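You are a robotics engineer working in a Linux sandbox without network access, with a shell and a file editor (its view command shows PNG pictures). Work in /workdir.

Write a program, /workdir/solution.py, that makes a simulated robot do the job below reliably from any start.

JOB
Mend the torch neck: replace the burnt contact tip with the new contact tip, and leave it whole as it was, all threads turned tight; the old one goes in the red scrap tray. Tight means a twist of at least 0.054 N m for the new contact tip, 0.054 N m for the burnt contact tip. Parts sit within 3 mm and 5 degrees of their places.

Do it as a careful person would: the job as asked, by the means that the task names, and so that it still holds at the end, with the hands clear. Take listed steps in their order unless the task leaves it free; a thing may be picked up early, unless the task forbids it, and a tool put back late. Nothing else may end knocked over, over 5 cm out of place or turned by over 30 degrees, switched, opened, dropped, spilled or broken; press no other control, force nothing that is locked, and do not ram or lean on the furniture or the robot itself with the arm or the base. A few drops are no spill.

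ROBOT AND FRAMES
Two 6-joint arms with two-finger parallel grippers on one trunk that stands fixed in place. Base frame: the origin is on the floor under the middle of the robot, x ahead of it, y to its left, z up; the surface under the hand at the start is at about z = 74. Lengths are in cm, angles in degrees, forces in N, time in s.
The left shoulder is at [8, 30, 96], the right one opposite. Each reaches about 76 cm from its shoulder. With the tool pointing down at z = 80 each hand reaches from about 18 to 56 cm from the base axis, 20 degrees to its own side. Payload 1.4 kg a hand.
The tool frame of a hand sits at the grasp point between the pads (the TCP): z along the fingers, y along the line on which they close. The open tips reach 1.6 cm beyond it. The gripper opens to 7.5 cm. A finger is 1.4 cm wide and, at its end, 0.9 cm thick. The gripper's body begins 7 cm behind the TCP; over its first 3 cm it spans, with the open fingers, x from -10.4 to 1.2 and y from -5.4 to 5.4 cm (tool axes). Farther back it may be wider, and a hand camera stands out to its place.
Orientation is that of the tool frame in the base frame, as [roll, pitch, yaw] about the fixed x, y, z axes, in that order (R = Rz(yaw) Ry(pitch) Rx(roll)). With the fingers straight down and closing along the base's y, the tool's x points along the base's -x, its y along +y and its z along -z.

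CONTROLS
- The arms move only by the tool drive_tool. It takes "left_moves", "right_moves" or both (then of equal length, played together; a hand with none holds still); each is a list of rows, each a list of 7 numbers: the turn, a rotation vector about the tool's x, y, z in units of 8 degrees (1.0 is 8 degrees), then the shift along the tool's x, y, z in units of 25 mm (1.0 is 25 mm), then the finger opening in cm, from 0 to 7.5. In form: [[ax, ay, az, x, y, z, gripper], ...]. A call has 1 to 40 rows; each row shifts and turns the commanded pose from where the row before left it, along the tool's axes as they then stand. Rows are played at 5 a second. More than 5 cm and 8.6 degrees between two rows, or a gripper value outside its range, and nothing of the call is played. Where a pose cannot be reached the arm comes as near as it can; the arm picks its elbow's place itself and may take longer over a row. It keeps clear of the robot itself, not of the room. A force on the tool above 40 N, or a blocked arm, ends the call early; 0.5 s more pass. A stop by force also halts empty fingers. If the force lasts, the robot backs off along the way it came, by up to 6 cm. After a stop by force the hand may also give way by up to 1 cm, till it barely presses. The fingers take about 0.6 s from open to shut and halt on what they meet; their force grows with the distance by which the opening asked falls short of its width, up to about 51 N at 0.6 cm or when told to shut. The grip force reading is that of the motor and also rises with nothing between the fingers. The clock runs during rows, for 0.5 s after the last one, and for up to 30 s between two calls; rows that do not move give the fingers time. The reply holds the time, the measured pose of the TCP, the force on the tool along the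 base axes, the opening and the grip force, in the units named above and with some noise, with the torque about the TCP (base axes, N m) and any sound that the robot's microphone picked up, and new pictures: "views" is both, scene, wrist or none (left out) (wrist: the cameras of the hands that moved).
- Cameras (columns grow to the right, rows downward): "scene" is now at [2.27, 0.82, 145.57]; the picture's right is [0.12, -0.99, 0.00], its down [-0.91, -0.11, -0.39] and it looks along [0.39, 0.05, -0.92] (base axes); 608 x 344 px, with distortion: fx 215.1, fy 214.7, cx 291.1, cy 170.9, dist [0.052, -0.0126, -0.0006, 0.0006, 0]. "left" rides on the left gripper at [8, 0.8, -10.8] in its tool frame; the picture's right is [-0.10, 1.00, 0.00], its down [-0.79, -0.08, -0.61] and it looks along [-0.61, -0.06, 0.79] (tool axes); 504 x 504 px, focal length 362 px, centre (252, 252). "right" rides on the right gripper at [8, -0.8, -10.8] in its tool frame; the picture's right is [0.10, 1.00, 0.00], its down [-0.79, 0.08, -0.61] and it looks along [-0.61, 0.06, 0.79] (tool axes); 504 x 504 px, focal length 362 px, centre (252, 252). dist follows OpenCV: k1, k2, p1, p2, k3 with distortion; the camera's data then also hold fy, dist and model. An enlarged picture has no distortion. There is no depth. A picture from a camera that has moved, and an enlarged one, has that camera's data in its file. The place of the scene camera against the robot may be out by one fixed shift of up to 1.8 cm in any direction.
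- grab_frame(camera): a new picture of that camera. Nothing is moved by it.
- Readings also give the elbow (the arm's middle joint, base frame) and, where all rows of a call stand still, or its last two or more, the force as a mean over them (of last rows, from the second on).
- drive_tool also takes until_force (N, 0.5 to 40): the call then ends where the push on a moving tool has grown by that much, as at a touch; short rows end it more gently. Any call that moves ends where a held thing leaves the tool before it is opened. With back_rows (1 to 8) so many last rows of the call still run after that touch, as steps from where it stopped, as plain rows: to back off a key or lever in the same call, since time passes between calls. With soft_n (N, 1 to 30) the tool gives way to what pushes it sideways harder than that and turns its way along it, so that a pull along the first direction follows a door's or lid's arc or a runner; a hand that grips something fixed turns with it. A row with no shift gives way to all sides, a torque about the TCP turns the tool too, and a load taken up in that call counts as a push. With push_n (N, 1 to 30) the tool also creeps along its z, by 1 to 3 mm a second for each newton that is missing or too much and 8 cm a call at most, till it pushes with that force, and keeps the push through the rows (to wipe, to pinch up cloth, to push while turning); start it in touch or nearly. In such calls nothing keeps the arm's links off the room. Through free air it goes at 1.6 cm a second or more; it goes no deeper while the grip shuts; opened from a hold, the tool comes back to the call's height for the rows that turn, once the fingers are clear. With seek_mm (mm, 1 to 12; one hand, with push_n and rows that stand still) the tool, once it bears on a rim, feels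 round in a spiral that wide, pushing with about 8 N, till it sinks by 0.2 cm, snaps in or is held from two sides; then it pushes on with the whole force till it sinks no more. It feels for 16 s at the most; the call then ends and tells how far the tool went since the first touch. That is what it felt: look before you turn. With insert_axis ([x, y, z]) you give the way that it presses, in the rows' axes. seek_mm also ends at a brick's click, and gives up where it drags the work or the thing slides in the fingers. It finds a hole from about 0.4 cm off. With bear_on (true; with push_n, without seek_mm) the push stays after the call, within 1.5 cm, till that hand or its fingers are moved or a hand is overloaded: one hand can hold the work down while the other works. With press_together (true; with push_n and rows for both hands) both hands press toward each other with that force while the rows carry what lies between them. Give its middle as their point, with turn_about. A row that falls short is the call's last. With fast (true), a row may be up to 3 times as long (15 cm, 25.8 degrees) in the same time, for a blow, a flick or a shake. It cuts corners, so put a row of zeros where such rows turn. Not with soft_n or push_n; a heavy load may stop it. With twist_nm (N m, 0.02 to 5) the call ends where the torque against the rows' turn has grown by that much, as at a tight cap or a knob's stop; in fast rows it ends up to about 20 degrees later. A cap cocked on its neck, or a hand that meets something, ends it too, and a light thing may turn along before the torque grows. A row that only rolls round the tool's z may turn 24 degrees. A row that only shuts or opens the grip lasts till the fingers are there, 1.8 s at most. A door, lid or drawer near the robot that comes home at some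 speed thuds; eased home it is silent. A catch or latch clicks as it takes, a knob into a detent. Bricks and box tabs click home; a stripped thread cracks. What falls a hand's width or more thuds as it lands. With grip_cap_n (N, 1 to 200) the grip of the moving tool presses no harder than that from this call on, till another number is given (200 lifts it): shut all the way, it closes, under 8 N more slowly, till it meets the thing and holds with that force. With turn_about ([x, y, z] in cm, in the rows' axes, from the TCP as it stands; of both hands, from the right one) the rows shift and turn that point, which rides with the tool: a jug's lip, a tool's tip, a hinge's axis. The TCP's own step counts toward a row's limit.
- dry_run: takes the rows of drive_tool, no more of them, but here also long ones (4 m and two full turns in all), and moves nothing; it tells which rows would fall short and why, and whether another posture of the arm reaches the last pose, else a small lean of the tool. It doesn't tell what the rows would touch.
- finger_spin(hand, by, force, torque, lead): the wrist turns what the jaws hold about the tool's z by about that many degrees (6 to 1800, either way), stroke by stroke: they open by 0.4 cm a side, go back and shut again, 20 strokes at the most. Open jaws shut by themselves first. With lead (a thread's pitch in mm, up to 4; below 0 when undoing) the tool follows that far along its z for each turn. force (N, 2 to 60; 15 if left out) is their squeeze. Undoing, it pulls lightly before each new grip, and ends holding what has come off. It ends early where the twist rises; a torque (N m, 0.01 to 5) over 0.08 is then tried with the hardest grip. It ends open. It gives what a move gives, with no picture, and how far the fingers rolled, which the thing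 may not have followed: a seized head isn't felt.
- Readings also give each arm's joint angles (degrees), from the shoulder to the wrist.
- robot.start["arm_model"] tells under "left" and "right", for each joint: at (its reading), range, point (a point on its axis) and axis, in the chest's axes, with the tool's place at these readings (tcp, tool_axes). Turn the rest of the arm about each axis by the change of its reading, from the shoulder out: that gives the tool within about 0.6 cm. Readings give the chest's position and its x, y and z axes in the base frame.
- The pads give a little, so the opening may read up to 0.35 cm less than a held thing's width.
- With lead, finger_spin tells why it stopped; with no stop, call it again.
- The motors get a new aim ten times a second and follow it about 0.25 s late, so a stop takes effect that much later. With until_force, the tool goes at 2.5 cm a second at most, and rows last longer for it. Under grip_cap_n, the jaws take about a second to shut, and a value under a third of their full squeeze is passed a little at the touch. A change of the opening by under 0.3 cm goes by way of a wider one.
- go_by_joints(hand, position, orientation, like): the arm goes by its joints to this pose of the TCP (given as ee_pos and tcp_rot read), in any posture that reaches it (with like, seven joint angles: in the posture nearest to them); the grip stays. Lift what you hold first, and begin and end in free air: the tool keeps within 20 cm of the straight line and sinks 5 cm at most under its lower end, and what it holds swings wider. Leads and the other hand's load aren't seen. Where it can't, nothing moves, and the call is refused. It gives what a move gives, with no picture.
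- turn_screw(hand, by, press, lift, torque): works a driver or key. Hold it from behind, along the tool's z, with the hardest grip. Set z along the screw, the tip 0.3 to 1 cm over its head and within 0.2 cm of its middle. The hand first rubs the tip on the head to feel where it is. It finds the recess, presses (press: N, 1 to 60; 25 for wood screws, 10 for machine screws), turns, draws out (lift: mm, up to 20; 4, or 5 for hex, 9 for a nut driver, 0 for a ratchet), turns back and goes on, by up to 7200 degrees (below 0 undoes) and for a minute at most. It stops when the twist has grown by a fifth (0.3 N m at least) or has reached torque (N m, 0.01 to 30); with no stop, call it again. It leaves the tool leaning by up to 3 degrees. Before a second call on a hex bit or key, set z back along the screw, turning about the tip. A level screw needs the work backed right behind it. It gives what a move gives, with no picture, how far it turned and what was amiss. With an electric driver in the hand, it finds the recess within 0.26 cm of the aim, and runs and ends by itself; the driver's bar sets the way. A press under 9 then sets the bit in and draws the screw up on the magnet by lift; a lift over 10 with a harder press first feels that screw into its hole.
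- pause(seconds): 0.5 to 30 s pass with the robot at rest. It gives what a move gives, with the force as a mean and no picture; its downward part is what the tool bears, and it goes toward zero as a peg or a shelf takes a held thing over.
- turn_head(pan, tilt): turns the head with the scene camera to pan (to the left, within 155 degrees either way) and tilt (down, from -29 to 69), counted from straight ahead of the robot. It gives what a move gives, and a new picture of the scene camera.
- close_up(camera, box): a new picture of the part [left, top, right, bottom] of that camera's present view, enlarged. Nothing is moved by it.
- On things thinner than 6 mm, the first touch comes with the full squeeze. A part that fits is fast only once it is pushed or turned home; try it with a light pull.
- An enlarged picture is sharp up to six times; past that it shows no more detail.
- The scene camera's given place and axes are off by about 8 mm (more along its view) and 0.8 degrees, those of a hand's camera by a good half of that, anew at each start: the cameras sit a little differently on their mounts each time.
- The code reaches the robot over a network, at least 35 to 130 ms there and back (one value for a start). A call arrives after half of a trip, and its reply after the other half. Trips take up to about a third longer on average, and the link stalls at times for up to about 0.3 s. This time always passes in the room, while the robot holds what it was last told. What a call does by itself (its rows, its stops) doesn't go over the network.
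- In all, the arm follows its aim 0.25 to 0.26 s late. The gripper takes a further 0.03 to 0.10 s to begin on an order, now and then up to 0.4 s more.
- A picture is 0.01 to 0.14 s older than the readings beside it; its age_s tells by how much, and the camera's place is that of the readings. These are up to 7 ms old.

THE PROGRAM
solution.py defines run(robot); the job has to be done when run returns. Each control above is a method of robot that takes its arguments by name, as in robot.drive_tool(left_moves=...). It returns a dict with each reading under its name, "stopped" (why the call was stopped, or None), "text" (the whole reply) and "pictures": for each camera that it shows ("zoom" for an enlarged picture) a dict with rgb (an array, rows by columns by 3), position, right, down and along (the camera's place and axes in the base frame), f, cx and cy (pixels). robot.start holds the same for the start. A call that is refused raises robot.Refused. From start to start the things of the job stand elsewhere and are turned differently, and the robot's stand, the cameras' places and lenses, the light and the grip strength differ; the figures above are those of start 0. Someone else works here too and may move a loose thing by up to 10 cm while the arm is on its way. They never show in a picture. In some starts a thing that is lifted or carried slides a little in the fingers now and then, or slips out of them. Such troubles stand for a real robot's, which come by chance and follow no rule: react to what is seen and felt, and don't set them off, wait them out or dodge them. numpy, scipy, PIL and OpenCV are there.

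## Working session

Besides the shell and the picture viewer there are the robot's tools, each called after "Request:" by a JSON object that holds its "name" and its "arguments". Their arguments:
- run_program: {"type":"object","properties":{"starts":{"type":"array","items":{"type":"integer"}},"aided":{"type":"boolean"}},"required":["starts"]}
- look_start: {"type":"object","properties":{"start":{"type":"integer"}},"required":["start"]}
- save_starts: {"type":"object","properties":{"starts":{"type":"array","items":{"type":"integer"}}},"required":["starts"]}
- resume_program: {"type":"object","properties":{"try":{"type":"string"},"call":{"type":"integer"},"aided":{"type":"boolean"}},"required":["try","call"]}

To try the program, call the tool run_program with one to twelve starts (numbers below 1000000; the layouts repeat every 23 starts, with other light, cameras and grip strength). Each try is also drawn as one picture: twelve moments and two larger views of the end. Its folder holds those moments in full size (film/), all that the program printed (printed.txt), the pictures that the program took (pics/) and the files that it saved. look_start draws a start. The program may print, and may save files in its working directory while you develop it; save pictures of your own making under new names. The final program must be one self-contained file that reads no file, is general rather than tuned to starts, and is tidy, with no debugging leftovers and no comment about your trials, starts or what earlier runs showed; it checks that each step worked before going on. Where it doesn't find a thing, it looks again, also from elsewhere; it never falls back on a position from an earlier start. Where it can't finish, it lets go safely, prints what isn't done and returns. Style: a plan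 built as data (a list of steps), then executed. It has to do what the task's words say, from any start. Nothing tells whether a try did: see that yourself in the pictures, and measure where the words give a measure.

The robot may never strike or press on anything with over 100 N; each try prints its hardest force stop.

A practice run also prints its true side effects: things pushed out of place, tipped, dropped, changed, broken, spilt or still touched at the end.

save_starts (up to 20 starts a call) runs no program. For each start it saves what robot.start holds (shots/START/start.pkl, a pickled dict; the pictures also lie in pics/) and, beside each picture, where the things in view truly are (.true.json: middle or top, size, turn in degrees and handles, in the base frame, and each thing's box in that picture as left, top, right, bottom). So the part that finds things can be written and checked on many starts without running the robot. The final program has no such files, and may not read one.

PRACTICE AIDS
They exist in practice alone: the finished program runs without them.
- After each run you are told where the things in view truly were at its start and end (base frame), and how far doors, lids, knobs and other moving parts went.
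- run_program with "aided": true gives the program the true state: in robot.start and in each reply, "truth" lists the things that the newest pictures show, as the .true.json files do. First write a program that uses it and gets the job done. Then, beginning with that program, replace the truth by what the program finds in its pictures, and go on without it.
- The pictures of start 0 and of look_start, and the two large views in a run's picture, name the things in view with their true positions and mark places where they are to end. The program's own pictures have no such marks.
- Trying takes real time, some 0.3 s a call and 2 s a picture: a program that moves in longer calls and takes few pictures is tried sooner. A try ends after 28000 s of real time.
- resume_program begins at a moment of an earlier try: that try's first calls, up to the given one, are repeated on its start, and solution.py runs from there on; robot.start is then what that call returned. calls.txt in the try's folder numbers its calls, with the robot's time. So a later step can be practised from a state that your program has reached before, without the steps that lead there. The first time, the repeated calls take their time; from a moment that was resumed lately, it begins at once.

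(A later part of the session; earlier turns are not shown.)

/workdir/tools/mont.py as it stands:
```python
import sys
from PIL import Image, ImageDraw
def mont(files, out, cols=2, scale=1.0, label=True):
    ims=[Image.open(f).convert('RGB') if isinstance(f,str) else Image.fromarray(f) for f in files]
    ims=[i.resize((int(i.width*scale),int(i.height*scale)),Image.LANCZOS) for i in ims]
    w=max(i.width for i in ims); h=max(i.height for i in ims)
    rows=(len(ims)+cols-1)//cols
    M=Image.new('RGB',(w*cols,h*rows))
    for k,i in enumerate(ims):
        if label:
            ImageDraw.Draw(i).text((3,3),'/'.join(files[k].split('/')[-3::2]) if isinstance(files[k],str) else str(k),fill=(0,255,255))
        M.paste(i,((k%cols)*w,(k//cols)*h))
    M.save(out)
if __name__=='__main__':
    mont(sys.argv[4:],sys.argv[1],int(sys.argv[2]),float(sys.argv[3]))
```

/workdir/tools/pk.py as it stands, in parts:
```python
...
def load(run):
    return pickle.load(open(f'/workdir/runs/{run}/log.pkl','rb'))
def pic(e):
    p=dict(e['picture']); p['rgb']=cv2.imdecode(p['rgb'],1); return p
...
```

```bash
cd /workdir; cut -c1-220 runs/025_start6/log.txt | grep -v -E "settle|pull" | tail -n +151; grep -E "pull" runs/025_start6/log.txt | cut -c1-100 | head -40; grep settle runs/025_start6/log.txt | cut -c1-100 | head -50
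```

```text
#374   TRUE gas nozzle [45.0, -12.9, 88.5] tilt 1 yaw -153.0
#374 t806 push foot=[-0.08 -0.02  0.52] force=[0.6 0.2 4.2]
#375 t807 push foot=[-0.08 -0.02  0.44] force=[-0.4 -1.   6.5]
#376 t808 push foot=[-0.08 -0.01  0.34] force=[-1.7 -0.5  8.8]
#377   TRUE gas nozzle [45.0, -13.0, 88.3] tilt 1 yaw -153.0
#377 t809 push foot=[-0.1  -0.02  0.24] force=[-2.1 -1.5 11.3]
#378 t810 push foot=[-0.07 -0.02  0.16] force=[-2.9 -2.  12.5]
#379   TRUE gas nozzle [44.9, -13.0, 88.0] tilt 1 yaw -153.0
#379 t811 push foot=[-0.11 -0.03 -0.1 ] force=[-4.1 -1.3 11.4]
#380 !! drive_tool None ['heard: snap']
#380 t812 push foot=[-0.08 -0.02 -0.25] force=[-5.3 -1.2 11.6]
#381 t813 push foot=[-0.07 -0.03 -0.27] force=[-5.9 -3.2 18. ]
#388 t821 sight NOZZLE q0.93 s0.95 room [ 46.57 -13.23  84.36] [0.5 0.5] tool [ 1.38 -0.09 11.36] [-29.1  -0.3]
#388 t821 height name=nozzle height=0.007125181544463954 plain=[ 0.06 -0.07 -0.04]
#388 t821 STEP name=draw the hands clear
#49 t71 pull aim=0.6 rose=0.13 force=[ 0.2 -0.5 -7.1]
#50 t73 pull aim=1.2000000000000002 rose=0.17 force=[ -0.5  -0.8 -10.4]
#51 t74 pull aim=1.8000000000000003 rose=0.48 force=[ -0.8  -0.3 -12.3]
#52 t75 pull aim=2.4 rose=2.04 force=[ 0.2  0.3 -2.9]
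#74 t126 pull aim=0.6 rose=0.16 force=[-1.1  0.2 -8.4]
#84 t147 pull aim=0.6 rose=0.12 force=[-1.1 -0.5 -8.2]
#93 t167 pull aim=0.6 rose=0.19 force=[ 0.5  1.  -8.7]
#102 t188 pull aim=0.6 rose=0.19 force=[ 2.3  0.4 -7.1]
#111 t208 pull aim=0.6 rose=0.12 force=[ 0.3  0.9 -7.6]
#119 t226 pull aim=0.6 rose=0.17 force=[ 0.5  0.2 -3.6]
#129 t248 pull aim=0.6 rose=0.14 force=[ 0.4 -0.1 -9.1]
#139 t269 pull aim=0.6 rose=0.15 force=[ 0.7  1.4 -8.5]
#148 t289 pull aim=0.6 rose=0.12 force=[-1.1  0.2 -9.7]
#157 t309 pull aim=0.6 rose=0.16 force=[-0.5 -0.4 -9.8]
#166 t329 pull aim=0.6 rose=0.11 force=[ -1.6  -0.2 -10.6]
#175 t349 pull aim=0.6 rose=0.12 force=[-1.4 -1.1 -9. ]
#184 t369 pull aim=0.6 rose=0.47 force=[ 1.1  1.7 -2.1]
#185 t370 pull aim=0.6 rose=0.58 force=[ 0.5  0.2 -1.5]
#230 t469 pull aim=0.6 rose=0.05 force=[-2.6 -1.7 -7.3]
#383 t815 pull aim=0.6 rose=0.22 force=[ 2.3  0.4 -7.3]
#45 t66 settle miss=[-0.11  0.03  0.2   0.75 -0.13 -2.68] tries=1
#70 t116 settle miss=[-0.13  0.13  0.01  0.4  -0.69 -0.23] tries=1
#80 t138 settle miss=[-0.01  0.01 -0.18 -0.3  -0.48 -1.4 ] tries=2
#89 t158 settle miss=[-0.    0.11  0.01  0.07 -0.62  0.95] tries=1
#98 t178 settle miss=[-0.04  0.07  0.14 -0.25 -0.59 -2.25] tries=1
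#107 t198 settle miss=[-0.05 -0.09  0.03  0.03 -0.22  0.21] tries=1
#115 t217 settle miss=[ 0.06  0.02  0.19  0.16 -0.37 -0.18] tries=0
#125 t238 settle miss=[ 0.1  -0.09 -0.16 -0.27  0.48  1.11] tries=2
#135 t259 settle miss=[ 0.07 -0.12  0.16 -0.41  0.15 -1.19] tries=2
#144 t280 settle miss=[ 0.02  0.12  0.15 -0.21 -0.19  1.75] tries=1
#153 t299 settle miss=[-0.05  0.    0.09 -0.34 -0.37 -0.31] tries=1
#162 t320 settle miss=[ 0.03 -0.13 -0.01 -0.72 -0.55 -1.54] tries=1
#171 t339 settle miss=[ 0.07  0.    0.11  0.11 -0.28  0.54] tries=1
#180 t359 settle miss=[ 0.02  0.05 -0.01 -0.43 -0.29  1.52] tries=1
#222 t439 settle miss=[-0.02  0.01  0.1   0.43  0.15 -1.07] tries=1
#243 t489 settle miss=[-0.02 -0.12  0.07  0.49 -0.41 -2.01] tries=1
#250 t508 settle miss=[ 0.08 -0.08 -0.03  0.04 -0.19 -0.62] tries=1
#257 t527 settle miss=[-0.07 -0.03  0.07  0.49  0.28 -1.52] tries=1
#264 t546 settle miss=[ 0.13  0.12 -0.1   0.36  0.25  1.2 ] tries=1
#272 t566 settle miss=[0.06 0.05 0.12 0.21 0.12 0.19] tries=2
#278 t584 settle miss=[ 0.08 -0.05  0.19  0.24 -0.28 -0.07] tries=0
#284 t601 settle miss=[ 0.08 -0.1   0.07 -0.06 -0.24 -0.11] tries=0
#290 t619 settle miss=[ 0.06 -0.18  0.04 -0.09 -0.43 -0.1 ] tries=0
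#296 t636 settle miss=[-0.08 -0.11  0.15 -0.05 -0.24  0.19] tries=0
#302 t654 settle miss=[ 0.05 -0.13  0.1   0.03 -0.34  0.13] tries=0
#309 t673 settle miss=[ 0.03 -0.    0.14  0.04 -0.19 -0.52] tries=1
#315 t690 settle miss=[-0.03 -0.12  0.07  0.03 -0.34  0.21] tries=0
#321 t707 settle miss=[-0.13 -0.01  0.06  0.34 -0.3   0.18] tries=0
#328 t726 settle miss=[-0.01  0.01  0.19  0.03 -0.28 -0.35] tries=1
#351 t772 settle miss=[-0.12 -0.1   0.13  0.77 -0.14 -1.54] tries=1
#367 t797 settle miss=[-0.03  0.01  0.    0.45 -0.32 -0.54] tries=5
```

Request:
{"name": "run_program", "arguments": {"starts": [8,4,3,12], "aided": true}}

```text
start 8: the program ran to its end; ended at 786 s after 376 calls; force stops 0; side effects: none; picture: runs/026_start8/film.png
truly, at the start (base frame, cm): new contact tip middle [38.5, -1.2, 76.1], turned 35.0 degrees; gas nozzle middle [39.9, 2.0, 87.9], turned -90.0 degrees; red scrap tray top [29.4, 21.0, 74.4], turned 90.0 degrees; red scrap tray middle [29.4, 21.0, 75.4], turned -90.0 degrees; blue plug middle [39.8, 55.1, 74.7], turned 0.0 degrees; yellow plug middle [32.0, 55.5, 74.7], turned 0.0 degrees; red plug middle [35.9, 57.7, 74.7], turned 0.0 degrees; leaflet middle [67.0, 3.0, 87.3], turned -71.0 degrees
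truly, at the end (base frame, cm): new contact tip middle [39.9, 2.0, 88.9], turned 22.0 degrees; gas nozzle middle [39.9, 2.0, 87.9], turned -76.0 degrees; burnt contact tip middle [29.4, 20.9, 76.5], turned -126.0 degrees; red scrap tray top [29.4, 21.0, 74.4], turned 90.0 degrees; red scrap tray middle [29.4, 21.0, 75.4], turned -90.0 degrees; green plug middle [24.2, 54.7, 74.7], turned 0.0 degrees; yellow plug middle [32.0, 55.5, 74.7], turned 0.0 degrees; black plug middle [28.1, 57.1, 74.7], turned 0.0 degrees; blue plug middle [39.8, 55.1, 74.7], turned 0.0 degrees; red plug middle [35.9, 57.7, 74.7], turned 0.0 degrees
Done: the new tip is tight, the nozzle is on, and the burnt tip is in the scrap tray.

start 4: the program ran to its end; ended at 852 s after 397 calls; force stops 0; side effects: none; picture: runs/026_start4/film.png
truly, at the start (base frame, cm): new contact tip middle [51.0, 7.6, 76.1], turned 132.0 degrees; gas nozzle middle [48.0, 1.3, 87.9], turned -45.0 degrees; red scrap tray top [48.2, -10.9, 74.4], turned 83.0 degrees; leaflet middle [62.7, 32.5, 87.3], turned -35.0 degrees; red scrap tray middle [48.2, -10.9, 75.4], turned -97.0 degrees
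truly, at the end (base frame, cm): new contact tip middle [48.0, 1.3, 88.9], turned -104.0 degrees; gas nozzle middle [48.0, 1.4, 87.9], turned -25.0 degrees; burnt contact tip middle [49.7, -10.2, 75.0], turned -66.0 degrees; red scrap tray top [48.2, -10.9, 74.4], turned 83.0 degrees; leaflet middle [62.7, 32.5, 87.3], turned -35.0 degrees; red scrap tray middle [48.2, -10.9, 75.4], turned -97.0 degrees
Done: the new tip is tight, the nozzle is on, and the burnt tip is in the scrap tray.

start 3: the program ran to its end; ended at 533 s after 276 calls; force stops 0; side effects: tn tip burnt was dropped, not set down; picture: runs/026_start3/film.png
truly, at the start (base frame, cm): gas nozzle middle [44.9, 7.0, 87.9], turned -90.0 degrees; red scrap tray top [36.6, 4.9, 74.4], turned 49.0 degrees; red scrap tray middle [36.6, 4.9, 75.4], turned -131.0 degrees; blue plug middle [44.8, 60.1, 74.7], turned 0.0 degrees
truly, at the end (base frame, cm): new contact tip middle [62.4, 7.8, 76.1], turned -151.0 degrees; gas nozzle middle [34.0, 19.1, 77.4], turned -79.0 degrees; burnt contact tip middle [49.9, 8.5, 74.6], turned 106.0 degrees; red scrap tray top [36.6, 4.9, 74.4], turned 49.0 degrees; green plug middle [29.2, 59.7, 74.7], turned 0.0 degrees; yellow plug middle [37.0, 60.5, 74.7], turned 0.0 degrees; black plug middle [33.1, 62.1, 74.7], turned 0.0 degrees; red scrap tray middle [36.6, 4.9, 75.4], turned -131.0 degrees
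Trouble: the fingers did not close on the burnt tip
Trouble: the fingers did not close on the burnt tip
Trouble: the fingers did not close on the burnt tip
Trouble: the fingers did not close on the burnt tip
Trouble: the fingers did not close on the burnt tip
Trouble: the fingers did not close on the burnt tip
Not done: unscrew the burnt tip; put the burnt tip in the scrap tray; start the new tip in its thread; screw the new tip tight; push the nozzle back on

start 12: the program ran to its end; ended at 823 s after 384 calls; force stops 0; side effects: none; picture: runs/026_start12/film.png
truly, at the start (base frame, cm): new contact tip middle [27.2, 3.1, 76.1], turned -80.0 degrees; gas nozzle middle [39.9, -3.0, 87.9], turned -90.0 degrees; red scrap tray top [30.1, -12.9, 74.4], turned -14.0 degrees; red scrap tray middle [30.1, -12.9, 75.4], turned 166.0 degrees; blue plug middle [39.8, 50.1, 74.7], turned 0.0 degrees; yellow plug middle [32.0, 50.5, 74.7], turned 0.0 degrees; red plug middle [35.9, 52.7, 74.7], turned 0.0 degrees; leaflet middle [65.5, -4.0, 87.3], turned -69.0 degrees
truly, at the end (base frame, cm): new contact tip middle [39.9, -3.0, 88.9], turned -38.0 degrees; gas nozzle middle [39.9, -3.0, 87.9], turned -93.0 degrees; burnt contact tip middle [30.5, -13.0, 76.5], turned -152.0 degrees; red scrap tray top [30.1, -12.9, 74.4], turned -14.0 degrees; green plug middle [24.2, 49.7, 74.7], turned 0.0 degrees; yellow plug middle [32.0, 50.5, 74.7], turned 0.0 degrees; black plug middle [28.1, 52.1, 74.7], turned 0.0 degrees; red plug middle [35.9, 52.7, 74.7], turned 0.0 degrees; blue plug middle [39.8, 50.1, 74.7], turned 0.0 degrees; red scrap tray middle [30.1, -12.9, 75.4], turned 166.0 degrees
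Done: the new tip is tight, the nozzle is on, and the burnt tip is in the scrap tray.
```

```bash
cd /workdir; cut -c1-200 runs/026_start3/log.txt | grep -v -E "settle|calibrate|sight NOZZLE|tray" | sed -n '15,90p'
```

```text
#53 t76 pull aim=2.4 rose=2.09 force=[-0.5  0.2 -2.5]
#54   TRUE gas nozzle [44.7, 7.1, 90.2] tilt 1 yaw -90.0
#55   TRUE gas nozzle [44.6, 7.2, 93.5] tilt 5 yaw -89.0
#58 t81 put_down point=[34.12 20.19 74.  ] way=(-20.558075111766726, 8.158816529645225) bare=6.0
#59   TRUE gas nozzle [34.2, 19.0, 81.0] tilt 1 yaw -79.0
#62   TRUE gas nozzle [34.1, 19.1, 77.9] tilt 1 yaw -79.0
#63   TRUE gas nozzle [34.0, 19.1, 77.5] tilt 0 yaw -79.0
#63 t101 down rest=[-0.46  0.13 -0.05] force=[-1.2 -0.2  8.5]
#66 t106 STEP name=unscrew the burnt tip
#70 t113 sight HOLDER q0.78 s0.62 room [44.86  8.34 84.47] [0.1 0.7] tool [1.9  0.35 9.34] [-14.1  -0.7]
#71 t116 strokes lean=15 low=-60.16097638054097 high=59.83902361945903
#75 t126 stroke twist=0.01 lag=[-0.4 -1.3  0.3 -0.  -1.4 -0.9] force=[-2.8  2.4  1. ] moment=[-0.18 -0.18 -0.01] at=[-0.13 -0.02  4.4 ] o=0.98
#77 t128 pull aim=0.6 rose=0.03 force=[-5.   2.4 -6.1]
#84 t146 stroke twist=0.08 lag=[-0.2 -1.8  1.1 -0.9 -1.3 -1.1] force=[-3.2  2.4  0. ] moment=[-0.01  0.03 -0.08] at=[-0.05  0.05  4.46] o=1.0
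#86 t148 pull aim=0.6 rose=0.04 force=[-3.   0.6 -4.5]
#94 t167 stroke twist=0.06 lag=[-0.3 -1.8  1.3 -1.  -1.2 -1.2] force=[-2.5  2.4  0.4] moment=[-0.02  0.1  -0.06] at=[-0.04  0.02  4.42] o=1.05
#96 t170 pull aim=0.6 rose=0.04 force=[-1.8  1.8 -5.7]
#103   TRUE burnt contact tip [44.9, 7.0, 89.1] tilt 0 yaw 26.0
#103 t188 stroke twist=0.01 lag=[-0.1 -1.7  1.2 -0.8 -1.1 -1. ] force=[-4.1  2.3  0. ] moment=[ 0.09  0.11 -0.01] at=[-0.12 -0.04  4.36] o=0.99
#105 t190 pull aim=0.6 rose=0.04 force=[-1.6  0.8 -4.4]
#113 t209 stroke twist=0.06 lag=[-0.1 -1.5  1.1 -0.4 -1.4 -1.1] force=[-3.8  2.  -0.8] moment=[-0.05 -0.04 -0.06] at=[-0.14 -0.02  4.35] o=0.96
#115 t211 pull aim=0.6 rose=0.04 force=[-3.3  2.1 -6.8]
#121 t227 stroke twist=0.07 lag=[-0.2 -1.5  1.  -0.4 -1.2 -0.9] force=[-4.4  2.9 -0.3] moment=[-0.07 -0.17 -0.07] at=[-0.1  -0.01  4.27] o=1.02
#123 t230 pull aim=0.6 rose=0.05 force=[-3.8  1.4 -6.7]
#130 t247 stroke twist=0.05 lag=[-0.1 -1.8  1.5 -0.8 -1.2 -1.1] force=[-2.6  1.5 -0.5] moment=[ 0.09  0.18 -0.05] at=[-0.12 -0.03  4.44] o=0.94
#132 t249 pull aim=0.6 rose=0.05 force=[-2.2  1.8 -5.8]
#140 t268 stroke twist=0.03 lag=[-0.2 -2.   1.5 -1.1 -1.  -1.1] force=[-3.4  2.   0.6] moment=[ 0.19  0.08 -0.03] at=[-0.05  0.02  4.42] o=0.99
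#142 t271 pull aim=0.6 rose=0.04 force=[-2.7  2.3 -5.7]
#149   TRUE burnt contact tip [44.9, 7.0, 89.3] tilt 0 yaw -97.0
#149 t288 stroke twist=0.04 lag=[-0.2 -1.7  1.1 -0.6 -1.2 -0.9] force=[-4.1  2.6  0.1] moment=[ 0.04 -0.05 -0.04] at=[-0.11 -0.01  4.4 ] o=1.0
#151 t290 pull aim=0.6 rose=0.05 force=[-2.3  1.1 -5.6]
#161 t312 stroke twist=0.04 lag=[-0.2 -1.8  1.3 -0.9 -1.1 -1.2] force=[-4.   1.7  0.3] moment=[ 0.04 -0.05 -0.04] at=[-0.04  0.08  4.43] o=1.02
#163 t314 pull aim=0.6 rose=0.05 force=[-3.4  2.  -5.8]
#170 t332 stroke twist=0.04 lag=[-0.2 -1.6  1.1 -0.6 -1.3 -1.1] force=[-3.7  1.9  0.1] moment=[ 0.06 -0.02 -0.04] at=[-0.1  -0.01  4.25] o=0.99
#172 t334 pull aim=0.6 rose=0.06 force=[-3.8  1.7 -6.7]
#178 t351 stroke twist=0.03 lag=[-0.2 -1.7  1.3 -0.7 -1.2 -1. ] force=[-3.7  2.3  0. ] moment=[-0.01 -0.09 -0.03] at=[-0.11  0.03  4.29] o=1.03
#180 t353 pull aim=0.6 rose=0.04 force=[-2.7  2.  -6.3]
#186 t369 stroke twist=0.08 lag=[-0.4 -1.5  1.  -0.6 -1.4 -1. ] force=[-2.5  2.5  0.5] moment=[-0.05 -0.03 -0.08] at=[0.02 0.05 4.23] o=1.02
#188   TRUE burnt contact tip [44.8, 7.1, 89.8] tilt 0 yaw 21.0
#188 t371 pull aim=0.6 rose=0.42 force=[-1.   0.8 -1.4]
#189   TRUE burnt contact tip [44.7, 7.1, 90.1] tilt 1 yaw 21.0
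#189 t372 pull aim=0.6 rose=0.26 force=[-2.4  0.6 -1.3]
#190 t373 pull aim=0.8 rose=0.36 force=[-1.5  1.8 -1.7]
#191   TRUE burnt contact tip [44.7, 7.1, 89.9] tilt 1 yaw 21.0
#192   TRUE burnt contact tip [49.9, 8.5, 74.6] tilt 90 yaw 106.0
#192 !! drive_tool None ['heard: thud']
#196 t385 TROUBLE what=the fingers did not close on the burnt tip
#203 t397 overview
#203 t397 survey name=nozzle place=(array([34.04, 20.63, 74.  ]), array([0., 0., 1.]), np.float64(0.9))
#203 t397 survey name=new tip place=(array([50.97,  9.56, 74.  ]), array([0., 0., 1.]), np.float64(0.78))
#203 t397 STEP name=unscrew the burnt tip
#207 t406 sight HOLDER q0.78 s0.77 room [44.96  8.49 84.48] [0.  0.6] tool [2.21 0.2  9.21] [-14.2  -0.5]
#208 t409 strokes lean=15 low=-60.16097638054097 high=59.83902361945903
#211 t413 TROUBLE what=the fingers did not close on the burnt tip
#218 t425 overview
#218 t425 survey name=nozzle place=(array([34.04, 20.63, 74.  ]), array([0., 0., 1.]), np.float64(0.9))
#218 t425 survey name=new tip place=(array([50.94,  9.56, 74.  ]), array([0., 0., 1.]), np.float64(0.8))
#218 t425 STEP name=unscrew the burnt tip
#222 t433 sight HOLDER q0.79 s0.76 room [44.96  8.47 84.48] [0.  0.7] tool [2.29 0.32 9.25] [-14.1  -0.4]
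#223 t437 strokes lean=15 low=-60.16097638054097 high=59.83902361945903
#226 t441 TROUBLE what=the fingers did not close on the burnt tip
#233 t452 overview
#233 t452 survey name=nozzle place=(array([34.04, 20.63, 74.  ]), array([0., 0., 1.]), np.float64(0.91))
#233 t452 survey name=new tip place=(array([50.94,  9.6 , 74.  ]), array([0., 0., 1.]), np.float64(0.8))
#233 t452 STEP name=unscrew the burnt tip
#237 t461 sight HOLDER q0.78 s0.77 room [44.98  8.5  84.48] [-0.1  0. ] tool [2.37 0.22 9.09] [-14.9  -0.4]
#238 t464 strokes lean=15 low=-60.16097638054097 high=59.83902361945903
#240 t467 TROUBLE what=the fingers did not close on the burnt tip
#247 t478 overview
#247 t478 survey name=nozzle place=(array([34.05, 20.64, 74.  ]), array([0., 0., 1.]), np.float64(0.91))
#247 t478 survey name=new tip place=(array([62.64,  9.19, 74.  ]), array([0., 0., 1.]), np.float64(0.78))
#247 t478 STEP name=unscrew the burnt tip
#251 t487 sight HOLDER q0.79 s0.77 room [44.97  8.49 84.47] [-0.   0.7] tool [2.35 0.19 9.31] [-14.3  -0.2]
#252 t491 strokes lean=15 low=-60.16097638054097 high=59.83902361945903
#254 t493 TROUBLE what=the fingers did not close on the burnt tip
#261 t505 overview
```

```bash
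cd /workdir; cut -c1-200 runs/026_start3/log.txt | grep -v -E "calibrate|tray" | sed -n '13,42p'; for s in 8 4 12; do echo == $s; cut -c1-200 runs/026_start$s/log.txt | grep -v -E "settle|calibrate|tray|pull|stroke t|sight|TRUE|push|overview"; done
```

```text
#34 t47 sight NOZZLE q0.91 s0.93 room [44.77  8.19 84.4 ] [-0.  0.] tool [-0.47  0.11  9.81] [-14.6  -0.3]
#34 t47 STEP name=take the nozzle off
#34 t47 grip name=nozzle hand=left yaw=0 lean=15 cost=1.19
#38 t55 sight NOZZLE q0.91 s0.92 room [44.78  8.22 84.39] [0.  0.2] tool [ 0.14 -0.2  11.12] [-14.    0.3]
#41 t59 sight NOZZLE q0.91 s0.94 room [44.79  8.31 84.41] [-0.   0.1] tool [0.59 0.04 6.5 ] [-14.5  -0.1]
#43 t63 sight NOZZLE q0.93 s0.95 room [44.77  8.32 84.42] [0.1 0.1] tool [0.64 0.03 3.04] [-14.6  -0. ]
#46 t67 settle miss=[ 0.13 -0.01 -0.13 -0.15 -0.3   0.13] tries=2
#47 t67 sight NOZZLE q0.92 s0.95 room [44.78  8.34 84.4 ] [-0.1  0.1] tool [0.77 0.01 3.43] [-14.4   0. ]
#50 t72 pull aim=0.6 rose=0.07 force=[ 0.7 -0.7 -7.5]
#51 t73 pull aim=1.2000000000000002 rose=0.09 force=[ -0.1   0.4 -12.8]
#52   TRUE gas nozzle [44.9, 7.0, 88.1] tilt 0 yaw -90.0
#52 t74 pull aim=1.8000000000000003 rose=0.31 force=[ -0.2   0.4 -13. ]
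#53   TRUE gas nozzle [44.7, 7.1, 89.9] tilt 0 yaw -90.0
#53 !! drive_tool None ['heard: pop']
#53 t76 pull aim=2.4 rose=2.09 force=[-0.5  0.2 -2.5]
#54   TRUE gas nozzle [44.7, 7.1, 90.2] tilt 1 yaw -90.0
#55   TRUE gas nozzle [44.6, 7.2, 93.5] tilt 5 yaw -89.0
#56 t81 sight NOZZLE q0.31 s0.64 room [44.7   8.37 91.51] [-5.8  2.6] tool [0.59 0.02 4.33] [-7.  -0.7]
#58 t81 sight NOZZLE q0.88 s0.88 room [44.77  8.33 90.06] [-4.5  2.5] tool [0.84 0.02 5.75] [-8.1 -0.1]
#58 t81 put_down point=[34.12 20.19 74.  ] way=(-20.558075111766726, 8.158816529645225) bare=6.0
#59   TRUE gas nozzle [34.2, 19.0, 81.0] tilt 1 yaw -79.0
#60 t95 sight NOZZLE q0.86 s0.91 room [33.76 20.26 77.47] [ 0.7 -0.4] tool [0.84 0.02 5.75] [-8.1 -0.1]
#62   TRUE gas nozzle [34.1, 19.1, 77.9] tilt 1 yaw -79.0
#63   TRUE gas nozzle [34.0, 19.1, 77.5] tilt 0 yaw -79.0
#63 t101 down rest=[-0.46  0.13 -0.05] force=[-1.2 -0.2  8.5]
#66 t106 STEP name=unscrew the burnt tip
#70 t113 sight HOLDER q0.78 s0.62 room [44.86  8.34 84.47] [0.1 0.7] tool [1.9  0.35 9.34] [-14.1  -0.7]
#71 t116 strokes lean=15 low=-60.16097638054097 high=59.83902361945903
#73 t118 settle miss=[-0.1   0.2  -0.   -0.09 -0.86  0.17] tries=1
#75 t126 stroke twist=0.01 lag=[-0.4 -1.3  0.3 -0.  -1.4 -0.9] force=[-2.8  2.4  1. ] moment=[-0.18 -0.18 -0.01] at=[-0.13 -0.02  4.4 ] o=0.98
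== 8
#6 t10 neck neck=[38.41  2.96 84.4 ] score=0.8331949186325074
#6 t10 survey name=new tip place=(array([37.19, -0.04, 74.  ]), array([0., 0., 1.]), np.float64(0.82))
#34 t47 STEP name=take the nozzle off
#34 t47 grip name=nozzle hand=left yaw=0 lean=15 cost=1.31
#49 !! drive_tool None ['heard: pop']
#52 t77 put_down point=[26.67  5.46 74.  ] way=(-48.39262770797086, 14.428326111617482) bare=7.29534912109375
#57 t92 down rest=[-0.39  0.52  0.03] force=[-1.7  2.3  9.8]
#60 t97 STEP name=unscrew the burnt tip
#65 t107 strokes lean=15 low=-60.21428737294252 high=59.78571262705747
#178 t352 hand opening=3.25 t=352.3
#178 t352 STEP name=start the new tip in its thread
#180 t357 survey name=nozzle place=(array([26.95,  6.26, 74.  ]), array([0., 0., 1.]), np.float64(0.75))
#180 t357 survey name=new tip place=(array([37.2 , -0.04, 74.  ]), array([0., 0., 1.]), np.float64(0.82))
#180 t357 grip name=new tip hand=left yaw=75 lean=52 cost=5.73
#213 t407 touch foot=[-0.02  0.05  3.17] force=[-0.2 -0.2 -0.7]
#214 !! drive_tool None ['the left tool went since the first touch: [-0.04, -0.04, -0.12]']
#215 t426 seek foot=[ 0.09 -0.04  2.81] force=[-0.5  0.8  0.8]
#216 t432 turned foot=[-0.06 -0.19  2.66] force=[1.6 0.1 0. ]
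#223 t438 height name=new tip height=2.8340671945686298 plain=[-0.06 -0.07  2.78]
#223 t438 STEP name=screw the new tip tight
#228 t452 strokes lean=15 low=-60.21428737294252 high=59.78571262705747
#321 t699 height name=new tip height=2.3394155210922607 plain=[-0.07  0.07  2.46]
#326 t710 survey name=nozzle place=(array([26.95,  6.25, 74.  ]), array([0., 0., 1.]), np.float64(0.75))
#326 t710 grip name=nozzle hand=left yaw=-15 lean=15 cost=0.05
#367 !! drive_tool None ['heard: snap']
#375 t780 height name=nozzle height=0.030978196421398208 plain=[-0.01 -0.06 -0.  ]
#375 t780 STEP name=draw the hands clear
== 4
#6 t11 neck neck=[49.24 -0.66 84.4 ] score=0.877366681098938
#6 t11 survey name=new tip place=(array([52.66,  5.48, 74.  ]), array([0., 0., 1.]), np.float64(0.73))
#34 t51 STEP name=take the nozzle off
#34 t51 grip name=nozzle hand=right yaw=0 lean=30 cost=1.21
#49 !! drive_tool None ['heard: pop']
#52 t84 put_down point=[38.28 -5.54 74.  ] way=(39.47639948041992, 29.385040332930384) bare=6.746898651123047
#57 t99 down rest=[ 0.01  0.01 -0.  ] force=[-2.7 -1.7  7.6]
#60 t104 STEP name=unscrew the burnt tip
#65 t118 strokes lean=38 low=-59.59891373172894 high=60.40108626827106
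#180 t373 hand opening=3.22 t=372.9
#180 t373 STEP name=start the new tip in its thread
#182 t379 survey name=nozzle place=(array([39.14, -5.9 , 74.  ]), array([0., 0., 1.]), np.float64(0.88))
#182 t379 survey name=new tip place=(array([52.65,  5.48, 74.  ]), array([0., 0., 1.]), np.float64(0.73))
#182 t379 grip name=new tip hand=left yaw=-45 lean=45 cost=4.15
#239 t465 touch foot=[-0.08 -0.06  2.89] force=[-0.2 -0.2 -0.3]
#240 !! drive_tool None ['the left tool went since the first touch: [-0.02, 0.09, -0.06]']
#241 t484 seek foot=[0.15 0.04 2.82] force=[ 0.5 -1.3  1.9]
#242 t490 turned foot=[-0.14 -0.28  2.6 ] force=[ 1.  -0.9  1.4]
#249 t497 height name=new tip height=2.8339941679292595 plain=[-0.07  0.07  2.84]
#249 t497 STEP name=screw the new tip tight
#254 t512 strokes lean=30 low=-60.3223941737448 high=59.67760582625521
#349 t766 height name=new tip height=2.3756357133027253 plain=[-0.09 -0.01  2.36]
#354 t778 survey name=nozzle place=(array([39.13, -5.9 , 74.  ]), array([0., 0., 1.]), np.float64(0.88))
#354 t778 grip name=nozzle hand=left yaw=0 lean=22 cost=0.28
#388 !! drive_tool None ['heard: snap']
#396 t846 height name=nozzle height=-0.03506291815097318 plain=[-0.06 -0.23 -0.09]
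#396 t846 STEP name=draw the hands clear
== 12
#6 t10 neck neck=[41.81 -2.85 84.4 ] score=0.837763376235962
#6 t10 survey name=new tip place=(array([29.47,  3.12, 74.  ]), array([0., 0., 1.]), np.float64(0.7))
#34 t49 STEP name=take the nozzle off
#34 t49 grip name=nozzle hand=right yaw=0 lean=22 cost=1.22
#53 !! drive_tool None ['heard: pop']
#56 t85 put_down point=[45.81 -9.78 74.  ] way=(27.596968023153273, 21.472517228464245) bare=3.0961246490478516
#61 t103 down rest=[-0.51 -0.16 -0.11] force=[-3.9 -1.6  5.6]
#64 t108 STEP name=unscrew the burnt tip
#69 t119 strokes lean=15 low=-59.78846546133643 high=60.211534538663564
#193 t387 hand opening=3.23 t=386.6
#193 t387 STEP name=start the new tip in its thread
#195 t392 survey name=nozzle place=(array([ 45.92, -10.  ,  74.  ]), array([0., 0., 1.]), np.float64(0.91))
#195 t392 survey name=new tip place=(array([29.43,  3.13, 74.  ]), array([0., 0., 1.]), np.float64(0.67))
#195 t392 grip name=new tip hand=right yaw=0 lean=15 cost=0.0
#222 t437 touch foot=[0.02 0.03 2.92] force=[ 0.6 -0.1 -0.4]
#223 !! drive_tool None ['the right tool went since the first touch: [0.0, -0.01, -0.04]']
#224 t455 seek foot=[ 0.06 -0.    2.77] force=[-0.3  0.3  1.5]
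#225 t461 turned foot=[ 0.08 -0.19  2.74] force=[-1.3  0.7  1.8]
#232 t468 height name=new tip height=2.8319200988816364 plain=[ 0.02 -0.05  2.92]
#232 t468 STEP name=screw the new tip tight
#237 t481 strokes lean=15 low=-59.78846546133643 high=60.211534538663564
#332 t737 height name=new tip height=2.3406828617883635 plain=[-0.08  0.12  2.36]
#337 t748 survey name=nozzle place=(array([ 45.92, -10.  ,  74.  ]), array([0., 0., 1.]), np.float64(0.9))
#337 t748 grip name=nozzle hand=right yaw=0 lean=15 cost=0.31
#375 !! drive_tool None ['heard: snap']
#383 t817 height name=nozzle height=-0.027808565818307374 plain=[-0.1   0.1  -0.03]
#383 t817 STEP name=draw the hands clear
```

```bash
cd /workdir; cat tools/pk.py; python - <<'E'
import sys;sys.path.insert(0,'tools')
from pk import *
L=load('026_start3')
E=[e for e in L if e['kind']=='overview']
print([e['call'] for e in E])
import cv2
p=pic(E[1])['rgb'];print(p.shape)
cv2.imwrite('tmp/m.png',cv2.resize(p,None,fx=1.6,fy=1.6,interpolation=cv2.INTER_CUBIC)[...,::-1])
E
```

```text
import pickle, sys, cv2, numpy as np
sys.path.insert(0,'/workdir/tools')
from mont import mont
def load(run):
    return pickle.load(open(f'/workdir/runs/{run}/log.pkl','rb'))
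def pic(e):
    p=dict(e['picture']); p['rgb']=cv2.imdecode(p['rgb'],1); return p
if __name__=='__main__':
    L=load(sys.argv[1]); calls=set(map(int,sys.argv[4:]))
    mont([pic(e)['rgb'] for e in L if 'picture' in e and e['call'] in calls],'/workdir/tmp/m.png',int(sys.argv[2]),float(sys.argv[3]))
[6, 203, 218, 233, 247, 261, 276]
(346, 608, 3)
```

View /workdir/tmp/m.png

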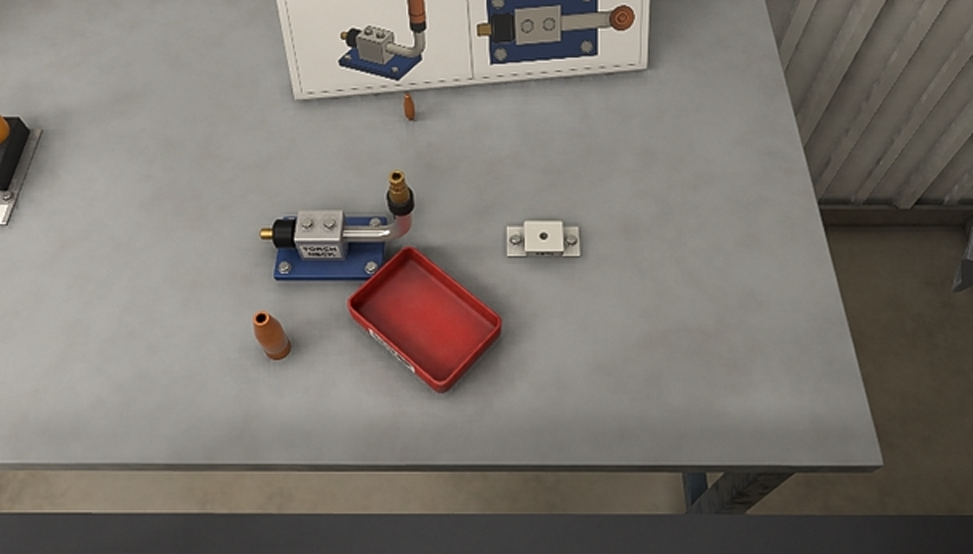

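```bash
cd /workdir; python - <<'E'
import sys;sys.path.insert(0,'tools')
from pk import *
ims=[]
for r in ('025_start6','026_start3','026_start8','026_start4','026_start12'):
    L=load(r)
    E=[e for e in L if e['kind']=='sight' and e['shape']=='HOLDER']
    ims+= [pic(E[0])['rgb'], pic(E[1])['rgb']]
    H=[e for e in L if e['kind']=='hand']
    ims+=[pic(H[0])['rgb'] if H else ims[-1]]
mont(ims,'tmp/m.png',6,0.45)
E
```

```text
(no output)
```

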